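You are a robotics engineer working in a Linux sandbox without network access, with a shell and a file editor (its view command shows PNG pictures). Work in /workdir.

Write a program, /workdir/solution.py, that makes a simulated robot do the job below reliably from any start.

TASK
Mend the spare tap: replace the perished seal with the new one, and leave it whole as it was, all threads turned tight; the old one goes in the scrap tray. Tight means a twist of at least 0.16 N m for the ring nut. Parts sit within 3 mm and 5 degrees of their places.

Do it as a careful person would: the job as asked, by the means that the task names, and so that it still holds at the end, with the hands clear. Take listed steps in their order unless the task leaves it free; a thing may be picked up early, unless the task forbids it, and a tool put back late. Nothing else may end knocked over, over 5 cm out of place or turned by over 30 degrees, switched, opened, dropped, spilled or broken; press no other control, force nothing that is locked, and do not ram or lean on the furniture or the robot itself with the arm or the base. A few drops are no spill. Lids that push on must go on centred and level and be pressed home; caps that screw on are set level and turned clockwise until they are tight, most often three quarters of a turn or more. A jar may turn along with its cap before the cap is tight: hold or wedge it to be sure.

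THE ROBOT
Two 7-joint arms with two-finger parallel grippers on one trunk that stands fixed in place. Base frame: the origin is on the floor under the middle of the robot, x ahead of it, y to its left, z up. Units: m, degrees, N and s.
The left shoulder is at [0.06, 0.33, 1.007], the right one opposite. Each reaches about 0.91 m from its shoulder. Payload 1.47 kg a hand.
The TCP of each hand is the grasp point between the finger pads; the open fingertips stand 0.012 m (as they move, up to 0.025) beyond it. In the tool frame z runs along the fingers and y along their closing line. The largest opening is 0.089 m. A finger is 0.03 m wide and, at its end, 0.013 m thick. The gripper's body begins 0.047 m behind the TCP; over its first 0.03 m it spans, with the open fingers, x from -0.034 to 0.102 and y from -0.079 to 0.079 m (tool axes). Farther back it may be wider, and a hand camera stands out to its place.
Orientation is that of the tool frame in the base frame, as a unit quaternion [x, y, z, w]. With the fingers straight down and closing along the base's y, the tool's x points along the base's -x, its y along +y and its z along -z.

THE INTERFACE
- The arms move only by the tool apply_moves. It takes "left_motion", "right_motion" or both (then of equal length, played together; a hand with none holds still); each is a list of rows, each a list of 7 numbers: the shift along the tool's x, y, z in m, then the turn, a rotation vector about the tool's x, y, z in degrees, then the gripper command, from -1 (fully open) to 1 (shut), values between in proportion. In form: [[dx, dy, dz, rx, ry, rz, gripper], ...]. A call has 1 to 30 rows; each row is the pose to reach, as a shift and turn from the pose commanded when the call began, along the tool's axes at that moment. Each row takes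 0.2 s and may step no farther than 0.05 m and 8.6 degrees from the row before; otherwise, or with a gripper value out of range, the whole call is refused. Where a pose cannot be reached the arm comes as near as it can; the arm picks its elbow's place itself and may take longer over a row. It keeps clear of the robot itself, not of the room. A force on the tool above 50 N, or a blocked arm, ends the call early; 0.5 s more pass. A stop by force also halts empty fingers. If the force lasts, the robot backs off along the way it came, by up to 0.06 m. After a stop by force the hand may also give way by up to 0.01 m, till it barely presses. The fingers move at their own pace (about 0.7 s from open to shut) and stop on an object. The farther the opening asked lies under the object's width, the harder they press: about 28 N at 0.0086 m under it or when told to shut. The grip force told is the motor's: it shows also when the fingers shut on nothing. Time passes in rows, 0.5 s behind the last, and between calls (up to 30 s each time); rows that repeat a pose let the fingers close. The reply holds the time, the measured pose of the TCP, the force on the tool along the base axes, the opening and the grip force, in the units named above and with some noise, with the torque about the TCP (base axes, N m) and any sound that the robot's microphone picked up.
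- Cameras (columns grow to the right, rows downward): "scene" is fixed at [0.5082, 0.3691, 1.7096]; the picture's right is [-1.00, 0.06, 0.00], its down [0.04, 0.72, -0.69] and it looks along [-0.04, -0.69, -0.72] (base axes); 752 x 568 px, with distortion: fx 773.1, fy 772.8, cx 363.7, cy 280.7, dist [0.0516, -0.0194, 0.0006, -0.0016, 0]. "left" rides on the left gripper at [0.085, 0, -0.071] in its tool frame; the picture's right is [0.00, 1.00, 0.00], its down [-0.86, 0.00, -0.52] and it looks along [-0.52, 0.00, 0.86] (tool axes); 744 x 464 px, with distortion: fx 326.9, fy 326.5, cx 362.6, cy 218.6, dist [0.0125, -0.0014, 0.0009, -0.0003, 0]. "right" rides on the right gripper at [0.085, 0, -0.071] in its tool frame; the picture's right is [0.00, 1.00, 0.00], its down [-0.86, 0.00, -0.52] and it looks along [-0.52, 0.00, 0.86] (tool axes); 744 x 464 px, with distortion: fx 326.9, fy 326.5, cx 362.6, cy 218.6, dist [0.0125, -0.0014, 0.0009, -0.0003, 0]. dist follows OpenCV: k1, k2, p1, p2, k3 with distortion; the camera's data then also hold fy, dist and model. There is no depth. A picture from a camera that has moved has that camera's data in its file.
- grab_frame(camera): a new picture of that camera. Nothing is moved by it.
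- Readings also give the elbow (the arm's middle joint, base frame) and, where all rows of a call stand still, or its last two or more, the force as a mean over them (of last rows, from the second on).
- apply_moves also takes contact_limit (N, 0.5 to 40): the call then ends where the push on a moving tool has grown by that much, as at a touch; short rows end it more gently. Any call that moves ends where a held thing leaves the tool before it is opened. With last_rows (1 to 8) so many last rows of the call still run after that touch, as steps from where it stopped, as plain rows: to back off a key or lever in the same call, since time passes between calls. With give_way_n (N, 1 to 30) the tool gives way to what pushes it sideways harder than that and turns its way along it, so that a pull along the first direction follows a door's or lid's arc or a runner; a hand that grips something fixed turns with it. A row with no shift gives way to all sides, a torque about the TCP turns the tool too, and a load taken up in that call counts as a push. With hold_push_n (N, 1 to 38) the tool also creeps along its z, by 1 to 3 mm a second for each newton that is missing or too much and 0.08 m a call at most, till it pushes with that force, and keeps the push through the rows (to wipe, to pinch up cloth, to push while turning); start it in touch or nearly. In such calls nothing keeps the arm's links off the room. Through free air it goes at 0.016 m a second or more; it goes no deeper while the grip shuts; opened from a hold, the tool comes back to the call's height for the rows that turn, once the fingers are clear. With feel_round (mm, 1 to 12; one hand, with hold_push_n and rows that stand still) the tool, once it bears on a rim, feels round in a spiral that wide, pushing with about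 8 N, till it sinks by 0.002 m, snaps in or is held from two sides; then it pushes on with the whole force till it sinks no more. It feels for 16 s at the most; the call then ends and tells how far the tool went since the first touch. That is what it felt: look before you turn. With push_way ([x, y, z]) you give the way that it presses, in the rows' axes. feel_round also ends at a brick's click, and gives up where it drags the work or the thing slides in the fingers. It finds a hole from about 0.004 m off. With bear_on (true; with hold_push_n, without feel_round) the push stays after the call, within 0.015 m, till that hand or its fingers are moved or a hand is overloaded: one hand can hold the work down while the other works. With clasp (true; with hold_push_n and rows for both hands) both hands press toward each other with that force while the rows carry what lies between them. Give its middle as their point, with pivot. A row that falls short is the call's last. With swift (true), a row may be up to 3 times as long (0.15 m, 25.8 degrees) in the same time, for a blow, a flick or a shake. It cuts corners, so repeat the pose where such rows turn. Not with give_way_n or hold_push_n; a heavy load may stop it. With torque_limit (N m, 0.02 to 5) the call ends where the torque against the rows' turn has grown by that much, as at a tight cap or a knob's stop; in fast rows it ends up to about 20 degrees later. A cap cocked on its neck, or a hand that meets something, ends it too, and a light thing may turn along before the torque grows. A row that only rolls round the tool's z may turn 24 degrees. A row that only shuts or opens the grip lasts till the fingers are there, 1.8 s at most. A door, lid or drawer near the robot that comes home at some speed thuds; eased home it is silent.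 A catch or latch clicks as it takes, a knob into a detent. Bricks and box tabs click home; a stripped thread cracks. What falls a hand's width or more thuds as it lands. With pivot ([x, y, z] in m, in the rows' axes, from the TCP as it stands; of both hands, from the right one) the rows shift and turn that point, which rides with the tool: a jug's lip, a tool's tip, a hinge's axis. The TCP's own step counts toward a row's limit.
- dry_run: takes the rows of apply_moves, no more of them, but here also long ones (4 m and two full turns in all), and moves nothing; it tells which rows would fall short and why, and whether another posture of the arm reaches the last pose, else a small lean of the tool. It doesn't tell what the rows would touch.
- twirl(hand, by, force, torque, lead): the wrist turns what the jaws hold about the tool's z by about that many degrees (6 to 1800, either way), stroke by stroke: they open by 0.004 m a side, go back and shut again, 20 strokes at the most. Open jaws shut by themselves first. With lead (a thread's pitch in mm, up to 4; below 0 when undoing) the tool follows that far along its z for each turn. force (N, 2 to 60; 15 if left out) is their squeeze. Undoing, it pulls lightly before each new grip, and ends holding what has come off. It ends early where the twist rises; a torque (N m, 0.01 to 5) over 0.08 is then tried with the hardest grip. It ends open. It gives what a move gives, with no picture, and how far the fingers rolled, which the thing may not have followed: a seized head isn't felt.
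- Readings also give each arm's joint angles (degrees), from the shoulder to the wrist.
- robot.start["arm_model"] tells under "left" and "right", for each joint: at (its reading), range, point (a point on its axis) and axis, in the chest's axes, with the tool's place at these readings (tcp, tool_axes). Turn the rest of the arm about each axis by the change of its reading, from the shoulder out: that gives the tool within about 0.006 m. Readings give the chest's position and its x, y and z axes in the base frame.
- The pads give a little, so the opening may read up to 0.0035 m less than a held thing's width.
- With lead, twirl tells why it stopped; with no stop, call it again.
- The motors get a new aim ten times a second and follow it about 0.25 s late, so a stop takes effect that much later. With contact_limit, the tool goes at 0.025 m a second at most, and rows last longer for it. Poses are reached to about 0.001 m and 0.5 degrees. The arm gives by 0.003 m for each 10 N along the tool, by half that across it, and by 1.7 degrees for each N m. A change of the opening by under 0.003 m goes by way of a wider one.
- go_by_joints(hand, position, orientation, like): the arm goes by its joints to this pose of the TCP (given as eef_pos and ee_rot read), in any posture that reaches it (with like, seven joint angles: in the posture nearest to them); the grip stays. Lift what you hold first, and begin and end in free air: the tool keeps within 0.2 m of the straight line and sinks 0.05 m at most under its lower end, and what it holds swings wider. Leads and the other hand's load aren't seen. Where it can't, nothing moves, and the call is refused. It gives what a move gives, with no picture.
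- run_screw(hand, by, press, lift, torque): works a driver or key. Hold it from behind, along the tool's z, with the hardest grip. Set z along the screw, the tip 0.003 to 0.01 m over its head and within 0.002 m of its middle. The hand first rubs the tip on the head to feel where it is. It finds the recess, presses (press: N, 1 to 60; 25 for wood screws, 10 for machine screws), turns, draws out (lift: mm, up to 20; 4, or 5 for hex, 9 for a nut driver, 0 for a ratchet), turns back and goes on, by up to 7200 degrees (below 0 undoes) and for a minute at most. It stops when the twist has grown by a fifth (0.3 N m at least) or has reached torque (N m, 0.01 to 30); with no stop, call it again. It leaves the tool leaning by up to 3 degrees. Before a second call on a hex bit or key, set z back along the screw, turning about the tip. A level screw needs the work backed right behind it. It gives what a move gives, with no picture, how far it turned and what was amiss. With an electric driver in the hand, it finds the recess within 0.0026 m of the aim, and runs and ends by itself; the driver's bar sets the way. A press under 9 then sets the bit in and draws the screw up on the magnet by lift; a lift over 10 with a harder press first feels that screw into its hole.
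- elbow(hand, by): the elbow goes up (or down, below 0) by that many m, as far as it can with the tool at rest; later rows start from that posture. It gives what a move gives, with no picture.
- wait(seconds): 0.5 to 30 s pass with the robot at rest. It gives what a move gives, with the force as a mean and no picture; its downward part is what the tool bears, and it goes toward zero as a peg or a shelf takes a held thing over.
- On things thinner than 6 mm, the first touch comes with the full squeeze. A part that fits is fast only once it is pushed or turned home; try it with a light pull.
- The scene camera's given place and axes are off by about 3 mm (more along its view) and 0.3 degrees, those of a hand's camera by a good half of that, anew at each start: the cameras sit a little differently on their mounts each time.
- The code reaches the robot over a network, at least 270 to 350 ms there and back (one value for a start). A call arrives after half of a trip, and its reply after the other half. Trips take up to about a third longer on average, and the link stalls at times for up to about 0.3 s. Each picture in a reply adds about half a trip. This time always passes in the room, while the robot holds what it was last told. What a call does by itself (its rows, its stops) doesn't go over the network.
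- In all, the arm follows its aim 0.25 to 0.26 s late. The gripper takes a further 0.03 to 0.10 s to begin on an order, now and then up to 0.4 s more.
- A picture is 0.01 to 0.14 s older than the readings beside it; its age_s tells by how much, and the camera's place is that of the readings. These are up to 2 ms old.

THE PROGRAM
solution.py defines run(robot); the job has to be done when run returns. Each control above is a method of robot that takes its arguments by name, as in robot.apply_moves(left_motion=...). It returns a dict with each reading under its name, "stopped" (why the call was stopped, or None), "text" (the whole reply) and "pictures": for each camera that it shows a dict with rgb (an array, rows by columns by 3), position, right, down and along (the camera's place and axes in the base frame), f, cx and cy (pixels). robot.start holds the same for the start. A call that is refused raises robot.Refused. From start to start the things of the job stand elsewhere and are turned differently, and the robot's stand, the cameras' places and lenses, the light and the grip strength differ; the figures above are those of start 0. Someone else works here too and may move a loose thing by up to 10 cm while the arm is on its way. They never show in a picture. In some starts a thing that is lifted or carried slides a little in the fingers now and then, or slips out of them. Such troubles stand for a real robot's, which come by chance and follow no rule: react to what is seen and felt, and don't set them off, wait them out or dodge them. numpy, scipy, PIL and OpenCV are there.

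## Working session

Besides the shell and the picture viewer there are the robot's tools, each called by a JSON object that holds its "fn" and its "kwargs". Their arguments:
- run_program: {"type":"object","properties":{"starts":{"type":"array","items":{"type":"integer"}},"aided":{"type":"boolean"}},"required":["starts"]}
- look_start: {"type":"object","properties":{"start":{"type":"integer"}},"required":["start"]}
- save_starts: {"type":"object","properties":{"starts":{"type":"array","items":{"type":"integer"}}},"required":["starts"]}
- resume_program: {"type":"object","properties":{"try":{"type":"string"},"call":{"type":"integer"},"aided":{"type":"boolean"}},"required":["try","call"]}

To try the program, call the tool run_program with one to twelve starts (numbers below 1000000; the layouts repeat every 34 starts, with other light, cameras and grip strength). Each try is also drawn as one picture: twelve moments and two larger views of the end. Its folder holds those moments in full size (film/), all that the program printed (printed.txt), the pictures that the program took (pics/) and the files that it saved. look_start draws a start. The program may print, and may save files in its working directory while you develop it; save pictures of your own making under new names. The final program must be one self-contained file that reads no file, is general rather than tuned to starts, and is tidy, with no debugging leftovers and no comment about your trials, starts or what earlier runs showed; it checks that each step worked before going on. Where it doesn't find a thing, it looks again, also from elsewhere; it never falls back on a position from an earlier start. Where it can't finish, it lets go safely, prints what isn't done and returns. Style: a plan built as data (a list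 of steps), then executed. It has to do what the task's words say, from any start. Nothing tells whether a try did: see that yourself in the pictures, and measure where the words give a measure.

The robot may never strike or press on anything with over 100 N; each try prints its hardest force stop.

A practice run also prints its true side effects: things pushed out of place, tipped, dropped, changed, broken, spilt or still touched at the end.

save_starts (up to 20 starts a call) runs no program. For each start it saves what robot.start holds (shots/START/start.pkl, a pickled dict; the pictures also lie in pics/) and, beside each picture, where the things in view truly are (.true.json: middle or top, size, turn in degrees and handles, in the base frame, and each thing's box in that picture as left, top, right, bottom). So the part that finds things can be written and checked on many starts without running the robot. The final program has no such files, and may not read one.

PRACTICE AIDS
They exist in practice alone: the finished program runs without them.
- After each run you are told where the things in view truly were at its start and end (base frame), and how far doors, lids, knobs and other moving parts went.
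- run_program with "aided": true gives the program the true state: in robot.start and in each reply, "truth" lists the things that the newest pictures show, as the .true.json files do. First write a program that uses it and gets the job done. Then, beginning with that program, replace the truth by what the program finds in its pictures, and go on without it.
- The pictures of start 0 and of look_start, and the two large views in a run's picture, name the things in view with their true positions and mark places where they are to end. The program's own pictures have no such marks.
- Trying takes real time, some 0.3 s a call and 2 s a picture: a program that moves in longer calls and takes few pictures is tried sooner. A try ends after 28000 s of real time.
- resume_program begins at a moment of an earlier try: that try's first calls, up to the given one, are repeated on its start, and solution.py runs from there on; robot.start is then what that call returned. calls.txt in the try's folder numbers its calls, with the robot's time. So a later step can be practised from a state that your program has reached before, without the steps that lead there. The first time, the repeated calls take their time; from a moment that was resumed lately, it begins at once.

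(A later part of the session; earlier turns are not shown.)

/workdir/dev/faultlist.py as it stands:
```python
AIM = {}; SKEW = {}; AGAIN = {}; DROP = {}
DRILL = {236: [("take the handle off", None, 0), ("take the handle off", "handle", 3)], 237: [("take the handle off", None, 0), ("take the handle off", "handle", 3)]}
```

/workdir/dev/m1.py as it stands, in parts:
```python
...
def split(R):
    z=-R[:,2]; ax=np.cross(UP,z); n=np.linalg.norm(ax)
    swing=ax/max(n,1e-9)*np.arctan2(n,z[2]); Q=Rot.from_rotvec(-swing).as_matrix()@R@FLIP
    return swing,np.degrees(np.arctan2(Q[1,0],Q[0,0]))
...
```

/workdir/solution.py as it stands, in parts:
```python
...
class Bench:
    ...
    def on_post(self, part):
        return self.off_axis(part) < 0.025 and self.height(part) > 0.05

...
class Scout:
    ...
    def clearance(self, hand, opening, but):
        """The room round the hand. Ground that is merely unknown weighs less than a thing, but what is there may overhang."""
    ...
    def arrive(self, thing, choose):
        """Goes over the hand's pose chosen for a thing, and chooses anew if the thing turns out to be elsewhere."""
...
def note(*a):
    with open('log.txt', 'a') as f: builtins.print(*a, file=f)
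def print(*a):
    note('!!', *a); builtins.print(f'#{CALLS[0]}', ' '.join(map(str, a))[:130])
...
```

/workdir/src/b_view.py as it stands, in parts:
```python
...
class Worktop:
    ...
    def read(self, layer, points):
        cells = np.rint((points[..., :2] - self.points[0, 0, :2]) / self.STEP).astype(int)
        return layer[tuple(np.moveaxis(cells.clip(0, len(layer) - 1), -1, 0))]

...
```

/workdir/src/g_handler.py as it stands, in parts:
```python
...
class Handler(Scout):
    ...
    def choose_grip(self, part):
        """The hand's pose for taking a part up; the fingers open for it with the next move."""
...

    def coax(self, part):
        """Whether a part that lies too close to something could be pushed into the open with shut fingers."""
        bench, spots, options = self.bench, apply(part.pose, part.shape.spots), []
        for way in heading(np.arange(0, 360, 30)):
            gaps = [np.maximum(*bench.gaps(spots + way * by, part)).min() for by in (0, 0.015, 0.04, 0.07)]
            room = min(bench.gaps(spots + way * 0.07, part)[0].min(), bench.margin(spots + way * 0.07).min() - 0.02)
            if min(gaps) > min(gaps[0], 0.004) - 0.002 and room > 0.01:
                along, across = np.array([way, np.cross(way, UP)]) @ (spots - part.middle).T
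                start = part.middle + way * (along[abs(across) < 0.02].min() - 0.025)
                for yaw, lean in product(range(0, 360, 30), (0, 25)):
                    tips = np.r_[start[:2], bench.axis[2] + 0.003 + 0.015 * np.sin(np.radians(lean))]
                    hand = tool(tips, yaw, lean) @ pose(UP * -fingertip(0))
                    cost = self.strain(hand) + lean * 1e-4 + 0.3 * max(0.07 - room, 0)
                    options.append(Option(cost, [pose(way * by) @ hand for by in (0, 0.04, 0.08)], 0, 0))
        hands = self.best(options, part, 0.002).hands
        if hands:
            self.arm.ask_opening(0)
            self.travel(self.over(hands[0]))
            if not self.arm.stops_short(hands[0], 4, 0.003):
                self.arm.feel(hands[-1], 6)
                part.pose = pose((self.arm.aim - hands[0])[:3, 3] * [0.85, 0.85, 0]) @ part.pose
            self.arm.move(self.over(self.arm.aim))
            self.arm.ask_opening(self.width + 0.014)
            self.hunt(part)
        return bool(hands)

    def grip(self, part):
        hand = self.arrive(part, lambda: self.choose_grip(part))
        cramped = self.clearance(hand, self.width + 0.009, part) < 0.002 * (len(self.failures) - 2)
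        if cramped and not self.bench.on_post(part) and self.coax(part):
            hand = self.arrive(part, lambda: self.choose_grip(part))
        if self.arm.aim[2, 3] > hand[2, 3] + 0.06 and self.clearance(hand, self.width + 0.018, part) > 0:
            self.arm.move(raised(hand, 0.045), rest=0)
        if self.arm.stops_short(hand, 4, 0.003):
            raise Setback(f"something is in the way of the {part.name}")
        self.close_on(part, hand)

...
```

```bash
cd /workdir; cat src/f_scout.py src/e_bench.py
```

```text
# ---------------------------------------------------------------- finding room and finding things

@dataclass
class Option:
    """One way of doing something: the poses that the hand must take, and how its fingers stand."""

    cost: float
    hands: list
    width: float
    play: float = 0.014
    room: float = -np.inf


class Scout:
    """Moves the working arm about the bench without touching anything, and looks for things."""

    def __init__(self, robot):
        self.bench = Bench()
        self.arms = [Arm(robot, side) for side in ("left", "right")]
        self.held = self.hold = None    # the part in the fingers and its pose in the tool frame
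        self.width = 0.056              # of the part that the fingers hold, held last or are about to hold
        self.stances = []               # where pictures have been taken from
        self.choice = np.eye(4)         # the hand's pose that was chosen last
        self.failures = []              # the poses so chosen when the step in hand went wrong

    @property
    def wary(self):
        return bool(self.failures)

    def clearance(self, hand, opening, but):
        """The room round the hand. Ground that is merely unknown weighs less than a thing, but what is there may overhang."""
        points, worktop = apply(hand, hand_points(opening)), self.bench.worktop
        forearm = self.arm.forearm(hand)
        inside = worktop.read(worktop.headroom, np.r_[points, [forearm[0] + self.arm.outward(hand) * 0.11]]) - 0.01
        overhang = np.interp(points[:, 2] - self.bench.axis[2], [0.02, 0.08, 0.16, 0.2], [0, 0.045, 0.045, 0])
        unknown = min(max(inside.min(), inside.min() / 5), max(0.015 + (inside[:-1] - overhang).min() / 4, 0.0055))
        gaps = np.maximum(*self.bench.gaps(np.r_[forearm, points], but, self.held)).min(1)
        return min(gaps[:len(forearm)].min() - 0.075, gaps.min(), unknown)

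    def over(self, hand):
        """The pose straight over this one from which the hand and its load can travel."""
        points = hand_points(self.width)
        if self.held:
            points = np.r_[points, apply(self.hold, self.held.shape.spots)]
        points = apply(hand, points)
        beside, above = self.bench.gaps(points, self.held)
        floor = self.bench.axis[2] + 0.078 - points[:, 2].min()
        return raised(hand, max(floor, (0.009 - above[beside < 0.05]).max(initial=0)))

    def usable(self, hand):
        return self.arm.reaches(hand) and self.arm.reaches(self.over(hand))

    def strain(self, hand):
        """A small cost that keeps the arm away from its limits and the elbow in."""
        arm = self.arm
        sprawl = max(-hand[:3, 2] @ arm.outward(hand), 0)
        return (0.002 * (arm.twist(hand) / 180) ** 2 + 0.1 * max(arm.stretch(hand) - 0.53, 0)
                + 0.04 * sprawl ** 2 + 0.001 * max(25 - arm.bend(hand)[0], 0))

    def distrust(self, hand):
        """A cost for being like a pose that has led to a setback."""
        return sum(0.008 * np.exp(-(((hand - other) * [1, 1, 1, 12]) ** 2).sum()) for other in self.failures)

    def best(self, options, but, least=-np.inf):
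        """The option that leaves the most room for the least cost; one without poses if none will do."""
        ample, top, chosen = 0.015, -np.inf, Option(0, [], self.width)
        for option in sorted(options, key=lambda option: option.cost):
            if ample - option.cost <= top:
                break
            if all(map(self.usable, option.hands)):
                option.room = min(ample, *(self.clearance(hand, option.width + option.play, but) for hand in option.hands))
                worth = option.room + 3 * min(option.room, 0) - option.cost - self.distrust(option.hands[0])
                if worth > top and option.room > least:
                    top, chosen, self.choice = worth, option, option.hands[0]
        return chosen

    def travel(self, target):
        """Goes to a pose no higher than the things on the way make it necessary."""
        path = [self.arm.aim, *self.arm.between(self.arm.aim, target, 0.03)]
        level = np.array([each[2, 3] for each in path])
        needed = np.array([self.over(raised(each, self.bench.axis[2] - each[2, 3]))[2, 3] for each in path])
        needed[[0, -1]] = np.maximum(needed, level)[[0, -1]]
        heights = np.minimum(np.maximum.accumulate(needed), np.maximum.accumulate(needed[::-1])[::-1])
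        way = [self.arm.drawn_in(raised(each, by)) for each, by in zip(path, heights - level)]
        if heights[0] > level[0] + 0.002:
            self.arm.move(way[0])
        self.arm.glide(*way[1:], target, pace=0.02 if self.held else 0.04)

    def look(self):
        view = self.arm.look()
        self.stances.append(view.pose[:3, 3])
        if self.held:
            self.held.pose = view.hand @ self.hold
        return view

    def face(self, point, thing, leans=(0, 20, 40)):
        """Whether the camera could be brought to bear on that point, from a side not tried lately."""
        around = point + heading(np.arange(0, 360, 60)) * 0.045 + UP * 0.01
        ahead = np.array([0, -0.18, 1]) * (0.27 - 0.6 * (point - self.bench.axis)[2])
        options = []
        for yaw, lean in product(range(0, 360, 30), leans):
            hand = self.over(tool(point - apply(tool(0, yaw, lean) @ self.arm.camera, ahead), yaw, lean))
            eye = (hand @ self.arm.camera)[:3, 3]
            sights = np.linspace(around, eye, 25).reshape(-1, 3)
            blocked = (np.maximum(*self.bench.gaps(sights, thing, self.held)).min(1) < 0).reshape(25, -1).any(0).mean()
            fresh = min([np.linalg.norm(eye - other) for other in self.stances[-5:]] + [0.12])
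            options.append(Option(0.012 * blocked - 0.1 * fresh + 0.5 * self.strain(hand), [hand], self.width))
        hands = self.best(options, None, 0.005).hands
        if hands:
            self.travel(hands[0])
        return bool(hands)

    def look_twice(self, point, thing, **how):
        return [self.look() for _ in range(2) if self.face(point, thing, **how)]

    def inspect(self, thing):
        """Whether a thing is where it is thought to be, or at least on the post if it was over that."""
        bench = self.bench
        if bench.confirm([self.look()], thing):
            return True
        if bench.off_axis(thing) > 0.06 or bench.height(thing) < 0.05:
            return False
        views = self.look_twice(bench.axis + UP * 0.12, thing, leans=(0, 55))
        return bool(views) and bench.along_post(views, thing)

    def hunt(self, thing):
        """Looks over ever farther patches of the worktop, from two sides each."""
        bench = self.bench
        last = bench.axis if thing.pose is None else np.r_[thing.middle[:2], bench.axis[2]]
        patches = sorted(grid(last, 0.4, 0.2).reshape(-1, 3), key=lambda patch: np.linalg.norm(patch - last))
        for patch in patches[:21]:
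            if bench.margin(patch) > -0.08:
                if bench.seek(self.look_twice(patch, thing), thing, patch, 0.125):
                    return
        if not bench.seated(thing):
            raise Loss(f"the {thing.name} is nowhere to be seen")

    def locate(self, thing):
        if self.bench.seated(thing) and not self.wary:
            self.bench.sight_post(self.look(), None)
        elif not self.inspect(thing):
            self.hunt(thing)

    def arrive(self, thing, choose):
        """Goes over the hand's pose chosen for a thing, and chooses anew if the thing turns out to be elsewhere."""
        for _ in range(4):
            hand, was = choose(), thing.pose
            self.travel(self.over(hand))
            self.locate(thing)
            if abs(apply(thing.pose, thing.shape.spots) - apply(was, thing.shape.spots)).max() < 0.008:
                hand = thing.pose @ np.linalg.inv(was) @ hand
                self.travel(self.over(hand))
                return hand
        raise Setback(f"the {thing.name} is hard to make out")


# ---------------------------------------------------------------- the bench

class Bench:
    """What is known of the things on the worktop, and how pictures put that right."""

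    def __init__(self):
        self.parts, self.tap, self.tray = make_parts(), tap_body(), scrap_tray()
        self.worktop = None

    @property
    def axis(self):
        """The point of the worktop under the tap's post."""
        return self.tap.pose[:3, 3]

    def things(self, *but):
        every = self.tap, self.tray, *self.parts.values()
        return [thing for thing in every if thing not in but and thing.pose is not None]

    def columns(self, *but):
        return np.concatenate([thing.columns(thing.pose) for thing in self.things(*but)])

    def gaps(self, points, *but):
        """How far each point is beside and above each column."""
        columns = self.columns(*but)
        return cdist(points[:, :2], columns[:, :2]) - columns[:, 2], points[:, None, 2] - columns[:, 3]

    def seat(self, part):
        return upright(self.axis + UP * (part.seat + part.proud), part.yaw)

    def height(self, part):
        return part.pose[2, 3] - self.axis[2]

    def lowest(self, thing, where):
        return apply(where, thing.shape.faces)[..., 2].min() - self.axis[2]

    def off_axis(self, thing):
        return np.inf if thing.pose is None else np.hypot(*(thing.pose[:3, 3] - self.axis)[:2])

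    def on_post(self, part):
        return self.off_axis(part) < 0.025 and self.height(part) > 0.05

    def seated(self, part):
        """Whether the part lies level at its place; the nut may still be up on its thread."""
        slack = 0.0035 + THREAD_LENGTH * (part.name == "ring nut")
        return self.on_post(part) and tilt_of(part.pose) < 6 and self.height(part) < part.seat + slack

    def over_tray(self, point):
        offset = apply(np.linalg.inv(self.tray.pose), point)
        return (abs(offset[:2]) < np.subtract(TRAY_HALF, 0.02)).all()

    def in_tray(self, part):
        return self.over_tray(part.middle) and part.middle[2] < self.axis[2] + 0.015

    def screens(self, view, thing):
        """Everything else that may hide a thing in a view, as (shape, pose)."""
        return [(each.shape, each.pose) for each in self.things(thing)] + [(finger_shape(view.opening), view.hand)]

    def settle(self, views, thing, where, spread, axes=np.eye(3), shape=None):
        """Fits a thing near a pose; spread is the doubt in mm and degrees."""
        spread = np.multiply(spread, [0.001] * 3 + [1] * 3)
        return fit(views, shape or thing.shape, where, spread, lambda view: self.screens(view, thing), axes)

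    def accept(self, thing, sightings, least=0.6):
        """Believes the best sighting if it is convincing."""
        note_sighting(thing, max(sightings, key=lambda sighting: sighting.merit, default=None))
        convincing = [sighting for sighting in sightings if sighting.merit > least and sighting.edges > 0.55 * least]
        if convincing:
            thing.pose = max(convincing, key=lambda sighting: sighting.merit).pose
        return bool(convincing)

    # ------------------------------------------------------------ on the worktop

    def on_worktop(self, views, thing, where):
        """A sighting near a pose on the worktop; the thing may also lean on something."""
        in_tray = self.tray in self.things(thing) and self.over_tray(apply(where, thing.shape.middle))
        gap = self.lowest(thing, where) - TRAY_FLOOR * in_tray
        if gap < 0.005:
            where = raised(where, np.clip(gap, 0, 0.0005) - gap)
        turns = 0 if thing.round and abs(where[2, 2]) > 0.9 else 3
        flat = self.settle(views, thing, where, [2.5, 2.5, 0.4, 0, 0, turns])
        if flat.edges > 0.5 or flat.merit < 0.35:
            return flat
        leaning = self.settle(views, thing, raised(flat.pose, 0.003), [3, 3, 3, 8, 8, turns])
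        propped = np.maximum(*self.gaps(apply(leaning.pose, thing.shape.spots), thing)).min() < 0.006
        return leaning if propped and leaning.edges > flat.edges + 0.12 and self.possible(thing, leaning.pose) else flat

    def margin(self, points):
        """How far points lie inside the worktop, as far as that is known."""
        return np.inf if self.worktop is None else self.worktop.read(self.worktop.margin, points)

    def possible(self, thing, where):
        """Whether a thing can lie there: neither in the air, nor in the worktop, nor beyond its edge."""
        return self.margin(apply(where, thing.shape.middle)) > -0.03 and -0.003 < self.lowest(thing, where) < 0.04

    def stands_out(self, thing, where):
        """Whether a thing's colour would tell there: the worktop's border is bright, and the tray looks like brass."""
        middle = apply(where, thing.shape.middle)
        lost_in_tray = "brass" in thing.shape.colours and np.linalg.norm(middle - self.tray.middle) < 0.08
        return self.margin(middle) > 0.015 and not lost_in_tray

    def search(self, views, thing, starts, reach, step, count):
        """Whether the pictures show the thing within reach of one of these poses, leaving out all that is known."""
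        def known(view):
            faces = np.concatenate([apply(where, shape.faces) for shape, where in self.screens(view, thing)])
            return faces[faces[..., 2].max(1) > self.axis[2] + 0.007]

        blanked = [view.without(known(view), thing.shape.colours) for view in views]
        likely = candidates(blanked, thing.shape, starts, reach, step)
        likely = (where for where in likely if self.possible(thing, where))
        sightings = [self.on_worktop(views, thing, where) for where in islice(likely, count)]
        return self.accept(thing, [each for each in sightings if each.edges > 0.55 or self.stands_out(thing, each.pose)])

    def seek(self, views, thing, centre, reach):
        """Whether the pictures show the thing, lying in any way, round that point of the worktop."""
        views = [view for view in views if view.shows(centre)]
        starts = [upright(centre, yaw) @ rest for rest in thing.rests
                  for yaw in ([0] if thing.round and abs(rest[2, 2]) > 0.9 else range(0, 360, 6))]
        return bool(views) and self.search(views, thing, starts, reach, 0.005, 8)

    def confirm(self, views, thing):
        """Whether the pictures show the thing where it is thought to be."""
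        if self.on_post(thing):
            sighting = self.settle(views, thing, thing.pose, [0.7, 0.7, 1, 0, 0, 3 * (not thing.round)])
            return sighting.pose[2, 3] > self.seat(thing)[2, 3] - 0.003 and self.accept(thing, [sighting])
        return thing.pose is not None and self.search(views, thing, [thing.pose], 0.008, 0.002, 1)

    # ------------------------------------------------------------ on the post

    def along_post(self, views, part):
        """Whether the pictures show the part on the post, at its place or caught higher up."""
        yaw, turns = (0, 0) if part.round else (bearing(part.pose[:3, 0]), 3)
        seat = self.seat(part)[:3, 3]
        home = self.settle(views, part, upright(seat, yaw), [0.7, 0.7, 1, 0, 0, turns])
        tilts = (0, 0), *product([15], range(0, 360, 60)), *product([35], range(0, 360, 30))
        starts = [upright(np.r_[seat[:2], level], yaw) @ pose(axes=turn(heading(way) * tilt))
                  for level in np.arange(seat[2] + 0.003, self.axis[2] + SPINDLE_TOP + 0.004, 0.004) for tilt, way in tilts]
        caught = [self.settle(views, part, where, [1.5, 1.5, 2, 5, 5, turns])
                  for where in islice(candidates(views, part.shape, starts, 0.005), 5)]
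        caught = [each for each in caught if each.merit > home.merit + 0.12 and each.pose[2, 3] > home.pose[2, 3] + 0.003]
        return self.accept(part, [each for each in (home, *caught) if each.pose[2, 3] > seat[2] - 0.003])

    def sight_heading(self, views, part):
        """Whether the pictures show which way the seated spout or handle points."""
        starts = [self.seat(part) @ upright(0, yaw) for yaw in range(0, 360, 5)]
        where = next(candidates(views, part.shape, starts, 0))
        return self.accept(part, [self.settle(views, part, where, [0.7, 0.7, 0.7, 0, 0, 2])], least=0.5)

    def sight_post(self, view, held):
        """Moves the tap, with what is on it, to where this picture shows the top of its post."""
        top = UP * POST_TOP
        sighting = self.settle([view], self.tap, self.tap.pose, [1, 1, 0, 0.3, 0.3, 0])
        shift = (apply(sighting.pose, top) - apply(self.tap.pose, top)) * [1, 1, 0]
        note_post(self, shift, sighting)
        if sighting.edges > 0.25 and np.linalg.norm(shift) < 0.004:
            for thing in self.tap, *filter(self.on_post, self.things(self.tap, held)):
                thing.pose = pose(shift) @ thing.pose

    def in_fingers(self, view, part, gripped):
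        """Whether the picture shows the held part, which may have slid or tipped from where it was gripped."""
        def settle(*spread):
            return self.settle([view], part, gripped, spread, view.hand[:3, :3], part.close_up)

        turns = 2 * (not part.round)
        steady = settle(1.5, 0.7, 1, 0, 0, turns)
        sizes = [2.5] if steady.edges > 0.5 else [2.5, 5, 8]
        slid = [settle(size, 0.7, size, size / 2, 2 * size, turns * size / 2) for size in sizes]
        slid = [each for each in slid if each.edges > steady.edges + 0.03
                and np.linalg.norm(six_of(np.linalg.inv(steady.pose) @ each.pose) * ([1200] * 3 + [1] * 3)) > 4.2]
        return self.accept(part, [steady, *slid], least=0.53)

    def take_stock(self, views, stand):
        """Finds the tap with the parts on it and the things beside it, and maps the worktop."""
        parts = self.parts
        self.tap.pose = upright(stand)
        for name, spread in ("tap", 5), ("shroud", 1.5):
            thing = parts.get(name, self.tap)
            sighting = self.settle(views, thing, self.seat(thing), [spread, spread, 0, 0, 0, 0])
            self.tap.pose = raised(sighting.pose, -thing.seat)
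        for part in parts.values():
            if part.round and part.name != "new seal":
                part.pose = self.seat(part)
        for part in parts["handle"], parts["spout"]:
            if not self.sight_heading(views, part):
                raise Setback(f"the tap's {part.name} is not to be seen")
            part.yaw = bearing(part.pose[:3, 0])
            part.pose = self.seat(part)
        self.tap.pose = upright(self.axis, parts["spout"].yaw)
        points = grid(self.axis + UP * 0.008, 0.4, 0.004)
        for thing in self.tray, parts["new seal"]:
            shades = np.sort([view.sample(view.tints[thing.shape.colours[0]], points) for view in views], 0)
            peak = points.reshape(-1, 3)[blur(shades[-3], 5).argmax()]
            self.seek(views, thing, peak - UP * 0.008, 0.03)
        self.worktop = Worktop(views, self.axis)
```

```bash
cd /workdir; cat src/a_geom.py src/d_arm.py; grep -n "note" src/*.py
```

```text
"""Mends the spare tap: strips it, changes the seal and puts it together again."""
import re
from contextlib import suppress
from copy import copy
from dataclasses import dataclass, field
from functools import cached_property, lru_cache
from itertools import accumulate, combinations, islice, product, takewhile

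import cv2
import numpy as np
from scipy import ndimage
from scipy.optimize import least_squares
from scipy.spatial.distance import cdist
from scipy.spatial.transform import Rotation


class Setback(Exception):
    """A step went wrong in a way that another go may mend."""


class Loss(Setback):
    """A thing was searched for all over the bench, in vain."""


# ---------------------------------------------------------------- geometry

UP = np.array([0.0, 0.0, 1.0])


def turn(degrees):
    """Rotation matrix of a rotation vector."""
    return cv2.Rodrigues(np.radians(degrees, dtype=float))[0]


def pose(position=(0, 0, 0), axes=np.eye(3)):
    matrix = np.eye(4)
    matrix[:3, :3], matrix[:3, 3] = axes, position
    return matrix


def nudge(six):
    """Pose of a shift (m) and a rotation vector (degrees)."""
    return pose(six[:3], turn(six[3:]))


def nudges(sixes, frame):
    """Movements of the base frame for many shifts and turns, given about a frame's origin along its axes."""
    moves = np.tile(np.eye(4), (len(sixes), 1, 1))
    moves[:, :3, :3], moves[:, :3, 3] = Rotation.from_rotvec(sixes[:, 3:], degrees=True).as_matrix(), sixes[:, :3]
    return frame @ moves @ np.linalg.inv(frame)


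def six_of(matrix):
    return np.r_[matrix[:3, 3], Rotation.from_matrix(matrix[:3, :3]).as_rotvec(degrees=True)]


def apply(matrix, points):
    return points @ matrix[:3, :3].T + matrix[:3, 3]


def unit(vectors):
    return vectors / (np.linalg.norm(vectors, axis=-1, keepdims=True) + 1e-12)


def raised(matrix, by):
    return pose(UP * by) @ matrix


def heading(degrees):
    angle = np.radians(degrees)
    return np.stack([np.cos(angle), np.sin(angle), 0 * angle], -1)


def bearing(vector):
    return np.degrees(np.arctan2(vector[1], vector[0]))


def wrap(degrees):
    return (degrees + 180) % 360 - 180


def upright(position, yaw=0.0):
    return pose(position, turn(UP * yaw))


def tilt_of(matrix):
    return np.degrees(np.arccos(np.clip(matrix[2, 2], -1, 1)))


FINGERS_DOWN = np.diag([1.0, -1.0, -1.0])


def tool(position, yaw, lean=0.0):
    """Tool pose with the camera towards yaw and the fingers leaning that way."""
    return pose(position, turn(UP * yaw) @ turn([0, -lean, 0]) @ FINGERS_DOWN)


def swing_and_yaw(matrix):
    """Splits a tool's orientation into its lean (a rotation vector) and its yaw."""
    back = -matrix[:3, 2]
    axis = np.array([-back[1], back[0], 0])
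    size = np.linalg.norm(axis)
    swing = axis / max(size, 1e-9) * np.degrees(np.arctan2(size, back[2]))
    return swing, bearing(turn(-swing) @ matrix[:3, 0])


def grid(centre, half, step):
    """A level square of points round the centre."""
    ticks = np.arange(-round(half / step), round(half / step) + 1) * step
    x, y = np.meshgrid(ticks, ticks, indexing="ij")
    return np.stack([x, y, 0 * x], -1) + centre


def blur(image, sigma):
    return cv2.GaussianBlur(image, (0, 0), sigma)


# ---------------------------------------------------------------- the arm

WIDEST = 0.089
UPPER_ARM, FOREARM, FOREARM_CRANK = 0.298, 0.351, 12.7


def fingertip(opening):
    """How far the fingertips stand beyond the TCP; they swing on links of 55 mm."""
    return np.sqrt(0.055 ** 2 - (opening / 2 - 0.009) ** 2) - 0.030


@lru_cache
def hand_points(opening):
    """Points that fill the hand, in the tool frame."""
    gap = opening / 2
    halves = [
        ((-0.015, 0.015), (gap, gap + 0.013), (-0.015, fingertip(opening))),
        ((-0.018, 0.018), (gap, gap + 0.032), (-0.047, -0.018)),
        ((-0.034, 0.034), (0, 0.06 + 0.2 * opening), (-0.13, -0.047)),
        ((0.073, 0.112), (0, 0.022), (-0.10, -0.06)),
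        ((-0.065, 0.08), (0, 0.03), (-0.13, -0.087)),
        ((-0.05, 0.05), (0, 0.05), (-0.29, -0.13)),
    ]
    points = []
    for box in halves:
        spacing = 0.008 if box[2][1] > 0 else 0.014 if box[2][1] > -0.08 else 0.03
        ticks = [np.linspace(low, high, int(np.ceil((high - low) / spacing)) + 1) for low, high in box]
        points += [point for point in product(*ticks) if any(v in ends for v, ends in zip(point, box))]
    return np.r_[points, np.multiply(points, [1, -1, 1])]


@lru_cache(4)
def finger_shape(opening):
    gap, tip = opening * 500, fingertip(opening) * 1000
    halves = [block((-15, gap, -18), (15, gap + 13, tip)), block((-17, gap, -55), (17, gap + 30, -18))]
    return Shape(*(("black", rows) for half in halves for rows in (half, half * [-1, -1, 1])))


class Arm:
    """One arm. It keeps track of the commanded pose, from which all rows count."""

    ROLL_LIMIT = 168

    def __init__(self, robot, side):
        self.robot, self.side, self.reply = robot, side, robot.start
        self.model = {name: np.array(value) for name, value in robot.start["arm_model"][side].items()}
        self.chest = pose(robot.start["chest position"], np.transpose(robot.start["chest axes"]))
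        self.shoulder = apply(self.chest, self.model["point"][1])
        self.hand_sign = 1 if side == "right" else -1
        self.aim = self.measured
        self.command = -1.0
        self.camera = np.linalg.inv(self.measured) @ View(robot.start["pictures"][side]).given
        self.mount = np.eye(4)
        self.snapped = False        # whether a push fit was last heard to take rather than to let go

    def reading(self, name):
        return np.array(self.reply[f"{self.side}_{name}"])

    @property
    def measured(self):
        return pose(self.reading("eef_pos"), Rotation.from_quat(self.reading("ee_rot")).as_matrix())

    @property
    def opening(self):
        return float(self.reading("opening"))

    @property
    def force(self):
        return self.reading("mean force" if f"{self.side}_mean force" in self.reply else "force")

    @property
    def wrist_roll(self):
        """The last joint's angle, clockwise from above."""
        return self.hand_sign * self.reading("joint angles")[6]

    def azimuth(self, position):
        return bearing(position - self.shoulder)

    def outward(self, target):
        """The level direction across the plane of the arm, away from the other arm."""
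        return heading(self.azimuth(target[:3, 3]) - 90 * self.hand_sign)

    def twist(self, target):
        """The hand's yaw against the plane of the arm, which the last joint has to supply."""
        return wrap(swing_and_yaw(target)[1] - self.azimuth(target[:3, 3]))

    def wrist(self, target):
        """The wrist's centre: behind the hand and set off towards the shoulder."""
        along = target[:3, 2]
        behind = target[:3, 3] - 0.247 * along
        aside = self.shoulder - behind - along * (along @ (self.shoulder - behind))
        return behind + 0.076 * aside / np.linalg.norm(aside)

    def forearm(self, target):
        """Points on the forearm's axis, from the wrist on; it rises towards the elbow."""
        wrist = self.wrist(target)
        return wrist + np.outer([0, 0.07, 0.14], UP * 0.4 - heading(self.azimuth(wrist)))

    def stretch(self, target):
        """How far the wrist has to be from the shoulder."""
        return np.linalg.norm(self.wrist(target) - self.shoulder)

    def bend(self, target):
        """How far the wrist is from straight, where the elbow would swing about, and the roll that this takes up."""
        wrist = self.wrist(target) - self.shoulder
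        span, ahead = np.linalg.norm(wrist), heading(bearing(wrist))
        at_wrist = np.arccos(min(1, (span ** 2 + FOREARM ** 2 - UPPER_ARM ** 2) / (2 * span * FOREARM)))
        slope = np.arcsin(wrist[2] / span) - at_wrist - np.radians(FOREARM_CRANK)
        down, left = np.array([ahead * np.sin(slope) - UP * np.cos(slope), [-ahead[1], ahead[0], 0]]) @ target[:3, 2]
        return np.degrees([down + 0.5 * abs(left), 0.85 * np.arctan2(left, down)])

    def reaches(self, target):
        wrist = self.wrist(target) - self.shoulder
        if np.linalg.norm(wrist) > 0.64 or np.hypot(*wrist[:2]) < 0.17:
            return False
        twist, (bend, roll) = self.twist(target), self.bend(target)
        return bend > 0 and max(abs(twist), abs(twist + roll)) < self.ROLL_LIMIT

    def drawn_in(self, target):
        """The pose moved towards the shoulder until the arm is long enough for it."""
        for _ in range(40):
            if self.stretch(target) > 0.64:
                target = pose(heading(self.azimuth(target[:3, 3])) * -0.005) @ target
        return target

    def look(self):
        """A picture from the hand's camera, placed by the arm's own readings so that eye and hand agree."""
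        self.reply = {**self.reply, **self.robot.grab_frame(camera=self.side)}
        view = View(self.reply["pictures"][self.side])
        view.hand, view.opening = self.measured, self.opening
        view.given = view.hand @ self.camera
        view.pose = view.given @ self.mount
        return view

    def send(self, rows, **options):
        """Plays rows; tells whether a limit given in the options ended them."""
        motion = [[float(value) for value in (*row, self.command)] for row in rows]
        self.reply = self.robot.apply_moves(**{f"{self.side}_motion": motion}, **options)
        stopped, last = self.reply["stopped"], np.array(rows[-1])
        for sound in re.findall(r"\b(snap|pop)\b", self.reply["text"]):
            self.snapped = sound == "snap"
        if stopped and "contact_limit" in options and "row's line" in stopped:
            reached = six_of(np.linalg.inv(self.aim) @ self.measured)
            last *= reached[:3] @ last[:3] / (last[:3] @ last[:3])
            self.aim = self.aim @ nudge(last)
            return True
        self.aim = self.aim @ nudge(last)
        error = six_of(np.linalg.inv(self.aim) @ self.measured)
        astray = np.linalg.norm(error[:3]) > 0.012 or np.linalg.norm(error[3:]) > 5
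        if stopped or astray or "hold_push_n" in options:
            self.aim = self.measured
        elif len(rows) > 2 and np.allclose(rows[-1], rows[-3]) and np.linalg.norm(self.force) < 3:
            self.aim = self.aim @ nudge(0.4 * error)
        if stopped and ("feel_round" in options or "torque_limit" in options and "torque grew" in stopped):
            return True
        if stopped or (astray and not options):
            raise Setback(stopped or "the arm fell short")
        return False

    def between(self, start, end, pace):
        """Poses from start to end, turning the way that the last joint allows."""
        (swing, yaw), (last_swing, _) = swing_and_yaw(start), swing_and_yaw(end)
        way = end[:3, 3] - start[:3, 3]
        by = self.twist(end) - self.twist(start) + self.azimuth(end[:3, 3]) - self.azimuth(start[:3, 3])
        count = int(max(np.linalg.norm(way) / pace, (abs(by) + np.linalg.norm(last_swing - swing)) / 8)) + 1
        return [pose(start[:3, 3] + t * way, turn(swing + t * (last_swing - swing))) @ tool(0, yaw + t * by)
                for t in np.arange(1, count + 1) / count]

    def path(self, targets, pace):
        return [each for start, end in zip([self.aim, *targets], targets) for each in self.between(start, end, pace)]

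    def play(self, poses, rest, **options):
        poses = poses + poses[-1:] * rest
        while poses:
            rows = [six_of(np.linalg.inv(self.aim) @ each) for each in poses[:30]]
            rows = list(takewhile(lambda row: np.linalg.norm(row[3:]) < 165, rows))
            if self.send(rows, **options):
                return True
            poses = poses[len(rows):]
        return False

    def move(self, *targets, pace=0.03, rest=2, **options):
        return self.play(self.path(targets, pace), rest, **options)

    def feel(self, target, limit, pace=0.004):
        """Moves gently; tells whether something stopped the hand."""
        return self.move(target, pace=pace, contact_limit=limit)

    def stops_short(self, target, limit, slack):
        """Goes down gently; tells whether the hand is stopped twice running, more than slack over the target."""
        return all(self.feel(target, limit) and (self.aim - target)[2, 3] > slack for _ in range(2))

    def slide(self, target, limit):
        """Moves gently and goes on after a graze; tells whether the hand jammed."""
        for _ in range(8):
            before = self.measured
            if not self.feel(target, limit, 0.003):
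                return False
            if np.linalg.norm((self.measured - before)[:3, 3]) < 0.0012:
                break
        return True

    def feel_round(self, push):
        """Feels round in a spiral for the way in, and pushes on downwards."""
        self.send([np.zeros(6)] * 2, hold_push_n=push, feel_round=4, push_way=(-self.aim[2, :3]).tolist())

    def roll(self, degrees, advance=0.0, pace=23, **options):
        """Turns clockwise about the tool's axis while advancing along it."""
        count = int(abs(degrees) / pace) + 1
        shares = [*np.arange(1, count + 1) / count, 1, 1]
        return self.send([np.array([0, 0, advance, 0, 0, degrees]) * share for share in shares], **options)

    def ask_opening(self, opening):
        self.command = float(np.clip(1 - 2 * opening / WIDEST, -1, 1))

    def set_opening(self, opening):
        self.ask_opening(opening)
        self.send([np.zeros(6)])

    def change_posture(self, target, like):
        orientation = Rotation.from_matrix(target[:3, :3]).as_quat()
        self.reply = self.robot.go_by_joints(hand=self.side, position=target[:3, 3].tolist(),
                                             orientation=orientation.tolist(), like=[float(q) for q in like])
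        self.aim = self.measured
        if self.reply["stopped"]:
            raise Setback(self.reply["stopped"])

    def linkage(self, joints):
        """The tool's pose, its Jacobian and a point of each joint at these readings."""
        model, link, points, axes = self.model, self.chest, [], []
        for point, axis, change in zip(model["point"], model["axis"], joints - model["at"]):
            points.append(apply(link, point))
            axes.append(link[:3, :3] @ axis)
            swing = turn(axis * change)
            link = link @ pose(point - swing @ point, swing)
        hand = link @ pose(model["tcp"], model["tool_axes"].T)
        return hand, np.c_[np.cross(axes, hand[:3, 3] - points), axes].T, np.array(points)

    def follow(self, joints, target, rounds=3):
        """The joints that reach the target with the least movement, as the arm's own control finds them."""
        for _ in range(rounds):
            hand, jacobian, _ = self.linkage(joints)
            error = np.r_[target[:3, 3] - hand[:3, 3], cv2.Rodrigues(target[:3, :3] @ hand[:3, :3].T)[0].ravel()]
            change = np.degrees(jacobian.T @ np.linalg.solve(jacobian @ jacobian.T + 1e-5 * np.eye(6), error))
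            joints = joints + change / max(1, abs(change).max() / 15)
        return joints

    def strays(self, joints):
        """By how much a posture misses having the elbow up and no farther out than the shoulder, and the roll in range."""
        elbow, wrist = self.linkage(joints)[2][[3, 5]] - self.shoulder
        out, aside = -self.hand_sign * elbow[1], abs(elbow @ heading(bearing(wrist) + 90))
        return np.maximum([3 * (out - 0.025), aside - 0.09, (abs(joints[6]) - 172) / 200], 0).sum()

    def swivels(self, joints):
        """Runs of postures that swing the elbow ever farther round, either way, with the tool at rest."""
        for sense in 1, -1:
            steps = [joints]
            for _ in range(7):
                jacobian = self.linkage(steps[-1])[1]
                way = np.array([(-1) ** k * np.linalg.det(np.delete(jacobian, k, 1)) for k in range(7)])
                steps = [*steps, self.follow(steps[-1] + sense * 15 * way / abs(way).max(), self.aim)]
                yield steps

    def tuck(self, path):
        """Swings the elbow to where it will stray least along a path; tells for how many of its poses that will do."""
        def forecast(joints):
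            return np.array([self.strays(each) for each in accumulate(path, self.follow, initial=joints)])

        def cost(steps):
            ahead = np.average(forecast(steps[-1]), weights=0.9 ** np.arange(len(path) + 1))
            return ahead + 5e-4 * len(steps) + max(map(self.strays, steps))

        here, now = self.aim, self.reading("joint angles")
        if forecast(now).max() > 0.005:
            with suppress(self.robot.Refused):
                for joints in min([now], *self.swivels(now), key=cost)[1:]:
                    self.change_posture(here, joints)
        ahead = forecast(self.reading("joint angles"))
        return max(4, sum(np.maximum.accumulate(ahead[1:]) < ahead[0] + 0.02))

    def glide(self, *targets, pace, rest=2):
        """Moves through free air, minding the elbow on the way and for a descent at the end."""
        path = self.path(targets, pace)
        while path:
            count = self.tuck([*path, raised(path[-1], -0.07)])
            self.play(path[:count], rest)
            path = path[count:]

    def unfold(self, target):
        """Goes to a pose with the elbow up and the last joint mid-range."""
        half = self.hand_sign * self.azimuth(target[:3, 3]) / 2
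        self.change_posture(target, self.follow(np.array([half, -15, half, 80, 0, 90, 0]), target, 20))


src/e_bench.py:67:        note_sighting(thing, max(sightings, key=lambda sighting: sighting.merit, default=None))
src/e_bench.py:155:        note_post(self, shift, sighting)
src/g_handler.py:192:        note_hold(self, view)
src/g_handler.py:240:            note("   touches", np.multiply(touches, 1000))
src/g_handler.py:277:        note_aim(self, hand)
src/g_handler.py:287:        note_aim(self, hand)
src/h_job.py:119:            note("   heading off", off)
src/h_job.py:185:        note("STEP", words, len(job.failures))
```

```bash
cd /workdir; mkdir -p /tmp/src_coax && cp src/*.py /tmp/src_coax/
python3 - <<'E'
import re
s=open('src/g_handler.py').read()
a=s.index("    def coax(self, part):"); b=s.index("    def grip(self, part):")
open('dev/coax.txt','w').write(s[a:b])
s=s[:a]+s[b:]
old='''        cramped = self.clearance(hand, self.width + 0.009, part) < 0.002 * (len(self.failures) - 2)
        if cramped and not self.bench.on_post(part) and self.coax(part):
            hand = self.arrive(part, lambda: self.choose_grip(part))
'''
assert old in s
open('dev/coax.txt','a').write(old)
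s=s.replace(old,'')
open('src/g_handler.py','w').write(s)
E
cat > final.sh <<'E'
#!/bin/bash
cd /workdir && cat src/*.py | sed -E '/^\s*note[_(]/d' > solution.py && python3 dev/lint.py solution.py && wc -l solution.py
E
chmod +x final.sh
cat > dev/lint.py <<'E'
import ast,sys,re,builtins,collections
src=open(sys.argv[1]).read(); t=ast.parse(src)
words=collections.Counter(re.findall(r'[A-Za-z_]\w*',src))
defs=set()
for n in ast.walk(t):
    if isinstance(n,(ast.Import,ast.ImportFrom)):
        for a in n.names: defs.add((a.asname or a.name).split('.')[0])
    elif isinstance(n,(ast.FunctionDef,ast.ClassDef)): defs.add(n.name)
    elif isinstance(n,ast.Name) and isinstance(n.ctx,ast.Store): defs.add(n.id)
    elif isinstance(n,ast.arg): defs.add(n.arg)
    elif isinstance(n,ast.ExceptHandler) and n.name: defs.add(n.name)
loads={n.id for n in ast.walk(t) if isinstance(n,ast.Name) and isinstance(n.ctx,ast.Load)}
attrs={n.attr for n in ast.walk(t) if isinstance(n,ast.Attribute) and isinstance(n.ctx,ast.Load)}
print('undefined:',sorted(loads-defs-set(dir(builtins))))
print('unused:',sorted(d for d in defs-loads-attrs if not d.startswith('_')))
print('attrs stored, never read:',sorted({n.attr for n in ast.walk(t) if isinstance(n,ast.Attribute) and isinstance(n.ctx,ast.Store)}-attrs))
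for f in ast.walk(t):
    if isinstance(f,ast.FunctionDef):
        st={n.id for n in ast.walk(f) if isinstance(n,ast.Name) and isinstance(n.ctx,ast.Store)}|{a.arg for a in f.args.args}
        ld={n.id for n in ast.walk(f) if isinstance(n,ast.Name) and isinstance(n.ctx,ast.Load)}
        u=st-ld-{'_','self'}
        if u: print('  local unused in',f.name,u)
print('longest line',max(map(len,src.splitlines())))
E
./final.sh; grep -n -i "truth\|debug\|trial\|open(" solution.py; cat src/b_view.py
```

```text
undefined: []
unused: ['run']
attrs stored, never read: ['grain']
longest line 128
1787 solution.py
# ---------------------------------------------------------------- pictures

class View:
    """A white-balanced picture with the camera that took it."""

    def __init__(self, picture):
        axes = np.transpose([picture["right"], picture["down"], picture["along"]])
        self.pose = self.given = pose(picture["position"], axes)     # as it truly is, and as it is said to be
        self.focal = np.array([picture["f"], picture["fy"]])
        self.middle = np.array([picture["cx"], picture["cy"]])
        self.dist = picture["dist"]
        self.hand = self.opening = None     # of the hand that carries the camera
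        rgb = picture["rgb"].astype(np.float32)
        light = rgb.mean(2, keepdims=True)
        exposed = (light[..., 0] > 25) & (light[..., 0] < 235)
        self.rgb = rgb / np.median((rgb / (light + 1e-3))[exposed], 0)
        self.shade = np.log(self.rgb.mean(2) + 15)

    def project(self, points):
        local = (points - self.pose[:3, 3]) @ self.pose[:3, :3]
        x, y = np.moveaxis(local[..., :2] / np.maximum(local[..., 2:], 1e-3), -1, 0)
        k1, k2, p1, p2, _ = self.dist
        r = np.minimum(x * x + y * y, 3)
        gain = 1 + k1 * r + k2 * r * r + 2 * p1 * y + 2 * p2 * x
        return np.stack([x * gain + p2 * r, y * gain + p1 * r], -1) * self.focal + self.middle

    def shows(self, points):
        pixels = self.project(points)
        return ((pixels > 2) & (pixels < np.array(self.shade.shape[::-1]) - 3)).all(-1)

    def sample(self, image, points, outside=0.0):
        """The image's values where a two-dimensional array of points shows."""
        pixels = self.project(points).astype(np.float32)
        return cv2.remap(image, pixels, None, cv2.INTER_LINEAR, borderValue=[outside] * 3)

    def texture(self, points):
        """The fine grain on a grid of points, with strong edges damped."""
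        flat = self.sample(self.shade, points, np.nan)
        return np.tanh(np.nan_to_num(blur(flat, 0.8) - blur(flat, 3)) / 0.08)

    @cached_property
    def tints(self):
        """How much each pixel is of each colour, from 0 to 1."""
        r, g, b = cv2.split(blur(self.rgb, 0.7))
        warmth, hue = (r - b) / (r + 20), (g - b) / (abs(r - b) + 10)
        amounts = {
            "red": np.minimum((r - g) / (r + 20) - 0.2, 0.6 - 1.6 * hue) / 0.25,
            "blue": ((b - r) / (b + 20) - 0.15) / 0.3,
            "yellow": np.minimum((g - b) / (g + 20) - 0.2, (g - 0.55 * r) / (r + 20) * 3) / 0.3,
            "brass": np.maximum(np.minimum((g - b) / (g + 20) - 0.03, g / 200 - 0.3) / 0.15, (g - 205) / 30),
            "brown": np.min([warmth - 0.1, 0.86 - g / (r + 1), 0.55 - hue, hue - 0.08], 0) / 0.1,
            "white": np.minimum((g - 85) / 50, 2.5 - 10 * abs(warmth)),
        }
        amounts["chrome"] = amounts["white"]
        return {colour: np.clip(amount, 0, 1) for colour, amount in amounts.items()}

    @cached_property
    def edges(self):
        """Edges as vectors at twice their angle, so that both senses agree; sharp first, then ever wider."""
        soft = np.sqrt(blur(self.rgb, 0.7) + 10)
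        slopes = ((cv2.Sobel(soft, -1, 1, 0) + 1j * cv2.Sobel(soft, -1, 0, 1)) ** 2).mean(2)
        slopes /= cv2.dilate(abs(slopes), np.ones((3, 3))) + 2.0
        sharp = np.dstack([slopes.real, slopes.imag]).astype(np.float32)
        return {width: blur(sharp, sigma) * float(np.hypot(1, sigma / 0.9)) for width, sigma in enumerate((0.4, 1.2, 2.5))}

    def without(self, faces, colours):
        """The view for a wide search for these colours, blank where the faces show."""
        cover = np.zeros(self.shade.shape, np.uint8)
        for corners in np.rint(self.project(faces[self.shows(faces).any(1)])).astype(np.int32):
            cv2.fillConvexPoly(cover, corners, 1)
        free = 1 - cv2.dilate(cover, np.ones((7, 7)))
        rest = copy(self)
        rest.edges = {2: self.edges[2] * free[..., None]}
        rest.tints = {colour: self.tints[colour] * free for colour in set(colours)}
        return rest


def likeness(first, second):
    """Local correlation of two textures."""
    spread = (blur(first * first, 4) + 0.01) * (blur(second * second, 4) + 0.01)
    return blur(first * second, 4) / np.sqrt(spread)


def find_stand(views, radius=0.053):
    """Where most views agree on the red stand of the tap, or None."""
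    step, best, where = 0.005, 1.15, None
    size = 2 * round(radius / step) - 1
    disc = cv2.getStructuringElement(cv2.MORPH_ELLIPSE, (size, size)).astype(np.float32)
    reds = [view.tints["red"] for view in views]
    for height in np.arange(0.6, 1.15, 0.01):
        points = grid([0.55, 0, height], 0.65, step)
        shares = [cv2.filter2D(view.sample(red, points), -1, disc / disc.sum()) for view, red in zip(views, reds)]
        votes = np.sqrt(np.maximum(shares, 0)).sum(0)
        if votes.max() > best:
            best, where = votes.max(), points.reshape(-1, 3)[votes.argmax()]
    return where


def texture_matches(views, centre, step, reach, half=14):
    """Pairs of (view, ray) that meet on the same speck of the worktop."""
    points = grid(centre, 0.26, step)
    flats = [view.texture(points) for view in views]
    wide = half + reach
    spots = range(wide, len(points) - wide, 2 * half)
    for (a, b), i, j in product(combinations(range(len(views)), 2), spots, spots):
        patch = flats[a][i - half:i + half + 1, j - half:j + half + 1]
        if not patch.all():
            continue
        window = flats[b][i - wide:i + wide + 1, j - wide:j + wide + 1]
        score = cv2.matchTemplate(window, patch, cv2.TM_CCOEFF_NORMED)
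        u, v = np.unravel_index(score.argmax(), score.shape)
        if score[u, v] > 0.65 and 0 < min(u, v) and max(u, v) < 2 * reach:
            low, top, high = np.transpose([score[u - 1:u + 2, v], score[u, v - 1:v + 2]])
            shift = np.array([u, v]) - reach + (low - high) / (2 * (low + high - 2 * top))
            ends = (views[a], points[i, j]), (views[b], points[i, j] + np.r_[shift, 0] * step)
            yield [(view.given, apply(np.linalg.inv(view.pose), point)) for view, point in ends]


def calibrate(views, centre):
    """The hand camera's error on its mount and the worktop's height."""
    unknown = np.r_[np.zeros(6), centre[2]]
    for step, reach in (0.002, 12), (0.0012, 4):
        matches = list(texture_matches(views, np.r_[centre[:2], unknown[6]], step, reach))
        if len(matches) < 25:
            raise Setback("the pictures of the worktop do not agree")
        given, rays = (np.array([[end[k] for end in match] for match in matches]) for k in (0, 1))

        def gaps(x):
            cameras = given @ nudge(x[:6])
            ways = np.einsum("nkij,nkj->nki", cameras[..., :3, :3], rays)
            hits = cameras[..., :3, 3] + ways * ((x[6] - cameras[..., 2, 3]) / ways[..., 2])[..., None]
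            return np.r_[(hits[:, 0] - hits[:, 1])[:, :2].ravel() / 0.0004, x[:3] / 0.002, x[3:6] / 0.3]

        for loss in "soft_l1", "cauchy":
            unknown = least_squares(gaps, unknown, loss=loss, x_scale=[1e-3] * 3 + [0.2] * 3 + [1e-3]).x
        for view in views:
            view.pose = view.given @ nudge(unknown[:6])
    return nudge(unknown[:6]), unknown[6]


class Worktop:
    """A map of the bare worktop: the places whose grain two views agree on."""

    STEP = 0.002

    def __init__(self, views, centre):
        self.points = grid(centre, 0.5, self.STEP)
        grains = [view.texture(self.points) for view in views]
        pairs = list(combinations(range(len(views)), 2))
        agreement = np.array([likeness(grains[a], grains[b]) for a, b in pairs])
        means = np.array([(grains[a] + grains[b]) / 2 for a, b in pairs])
        self.grain = np.take_along_axis(means, agreement.argmax(0)[None], 0)[0]
        bare = ndimage.binary_closing(agreement.max(0) > 0.65, iterations=3)
        self.bare = ndimage.binary_opening(bare, iterations=5)
        self.margin = self.headroom = self.brink = None

    def read(self, layer, points):
        cells = np.rint((points[..., :2] - self.points[0, 0, :2]) / self.STEP).astype(int)
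        return layer[tuple(np.moveaxis(cells.clip(0, len(layer) - 1), -1, 0))]

    def complete(self, columns, shoulder):
        """Counts in what known things hide; the air before the worktop's edge is free for the hand."""
        hid = np.zeros_like(self.bare)
        for x, y, radius, _ in columns:
            hid |= np.hypot(self.points[..., 0] - x, self.points[..., 1] - y) < radius + 0.03
        pieces, _ = ndimage.label(ndimage.binary_closing(self.bare | ndimage.binary_fill_holes(hid), iterations=5))
        middle = len(pieces) // 2
        known = pieces == pieces[middle, middle]
        outward = (self.points - shoulder) * [1, 1, 0]
        distance = np.linalg.norm(outward, axis=-1)
        before = np.any([self.read(known, shoulder + outward * k) for k in np.arange(1, 4, 0.15)], 0)
        free = known | (before & (distance < distance[middle, middle]))
        before_edge = ndimage.binary_opening(free & ~known, iterations=10)
        self.margin, self.headroom, self.brink = (self.depth(area) for area in (known, free, ~before_edge))

    def depth(self, area):
        """How far each place lies inside an area; negative outside."""
        return (ndimage.distance_transform_edt(area) - ndimage.distance_transform_edt(~area)) * self.STEP
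```

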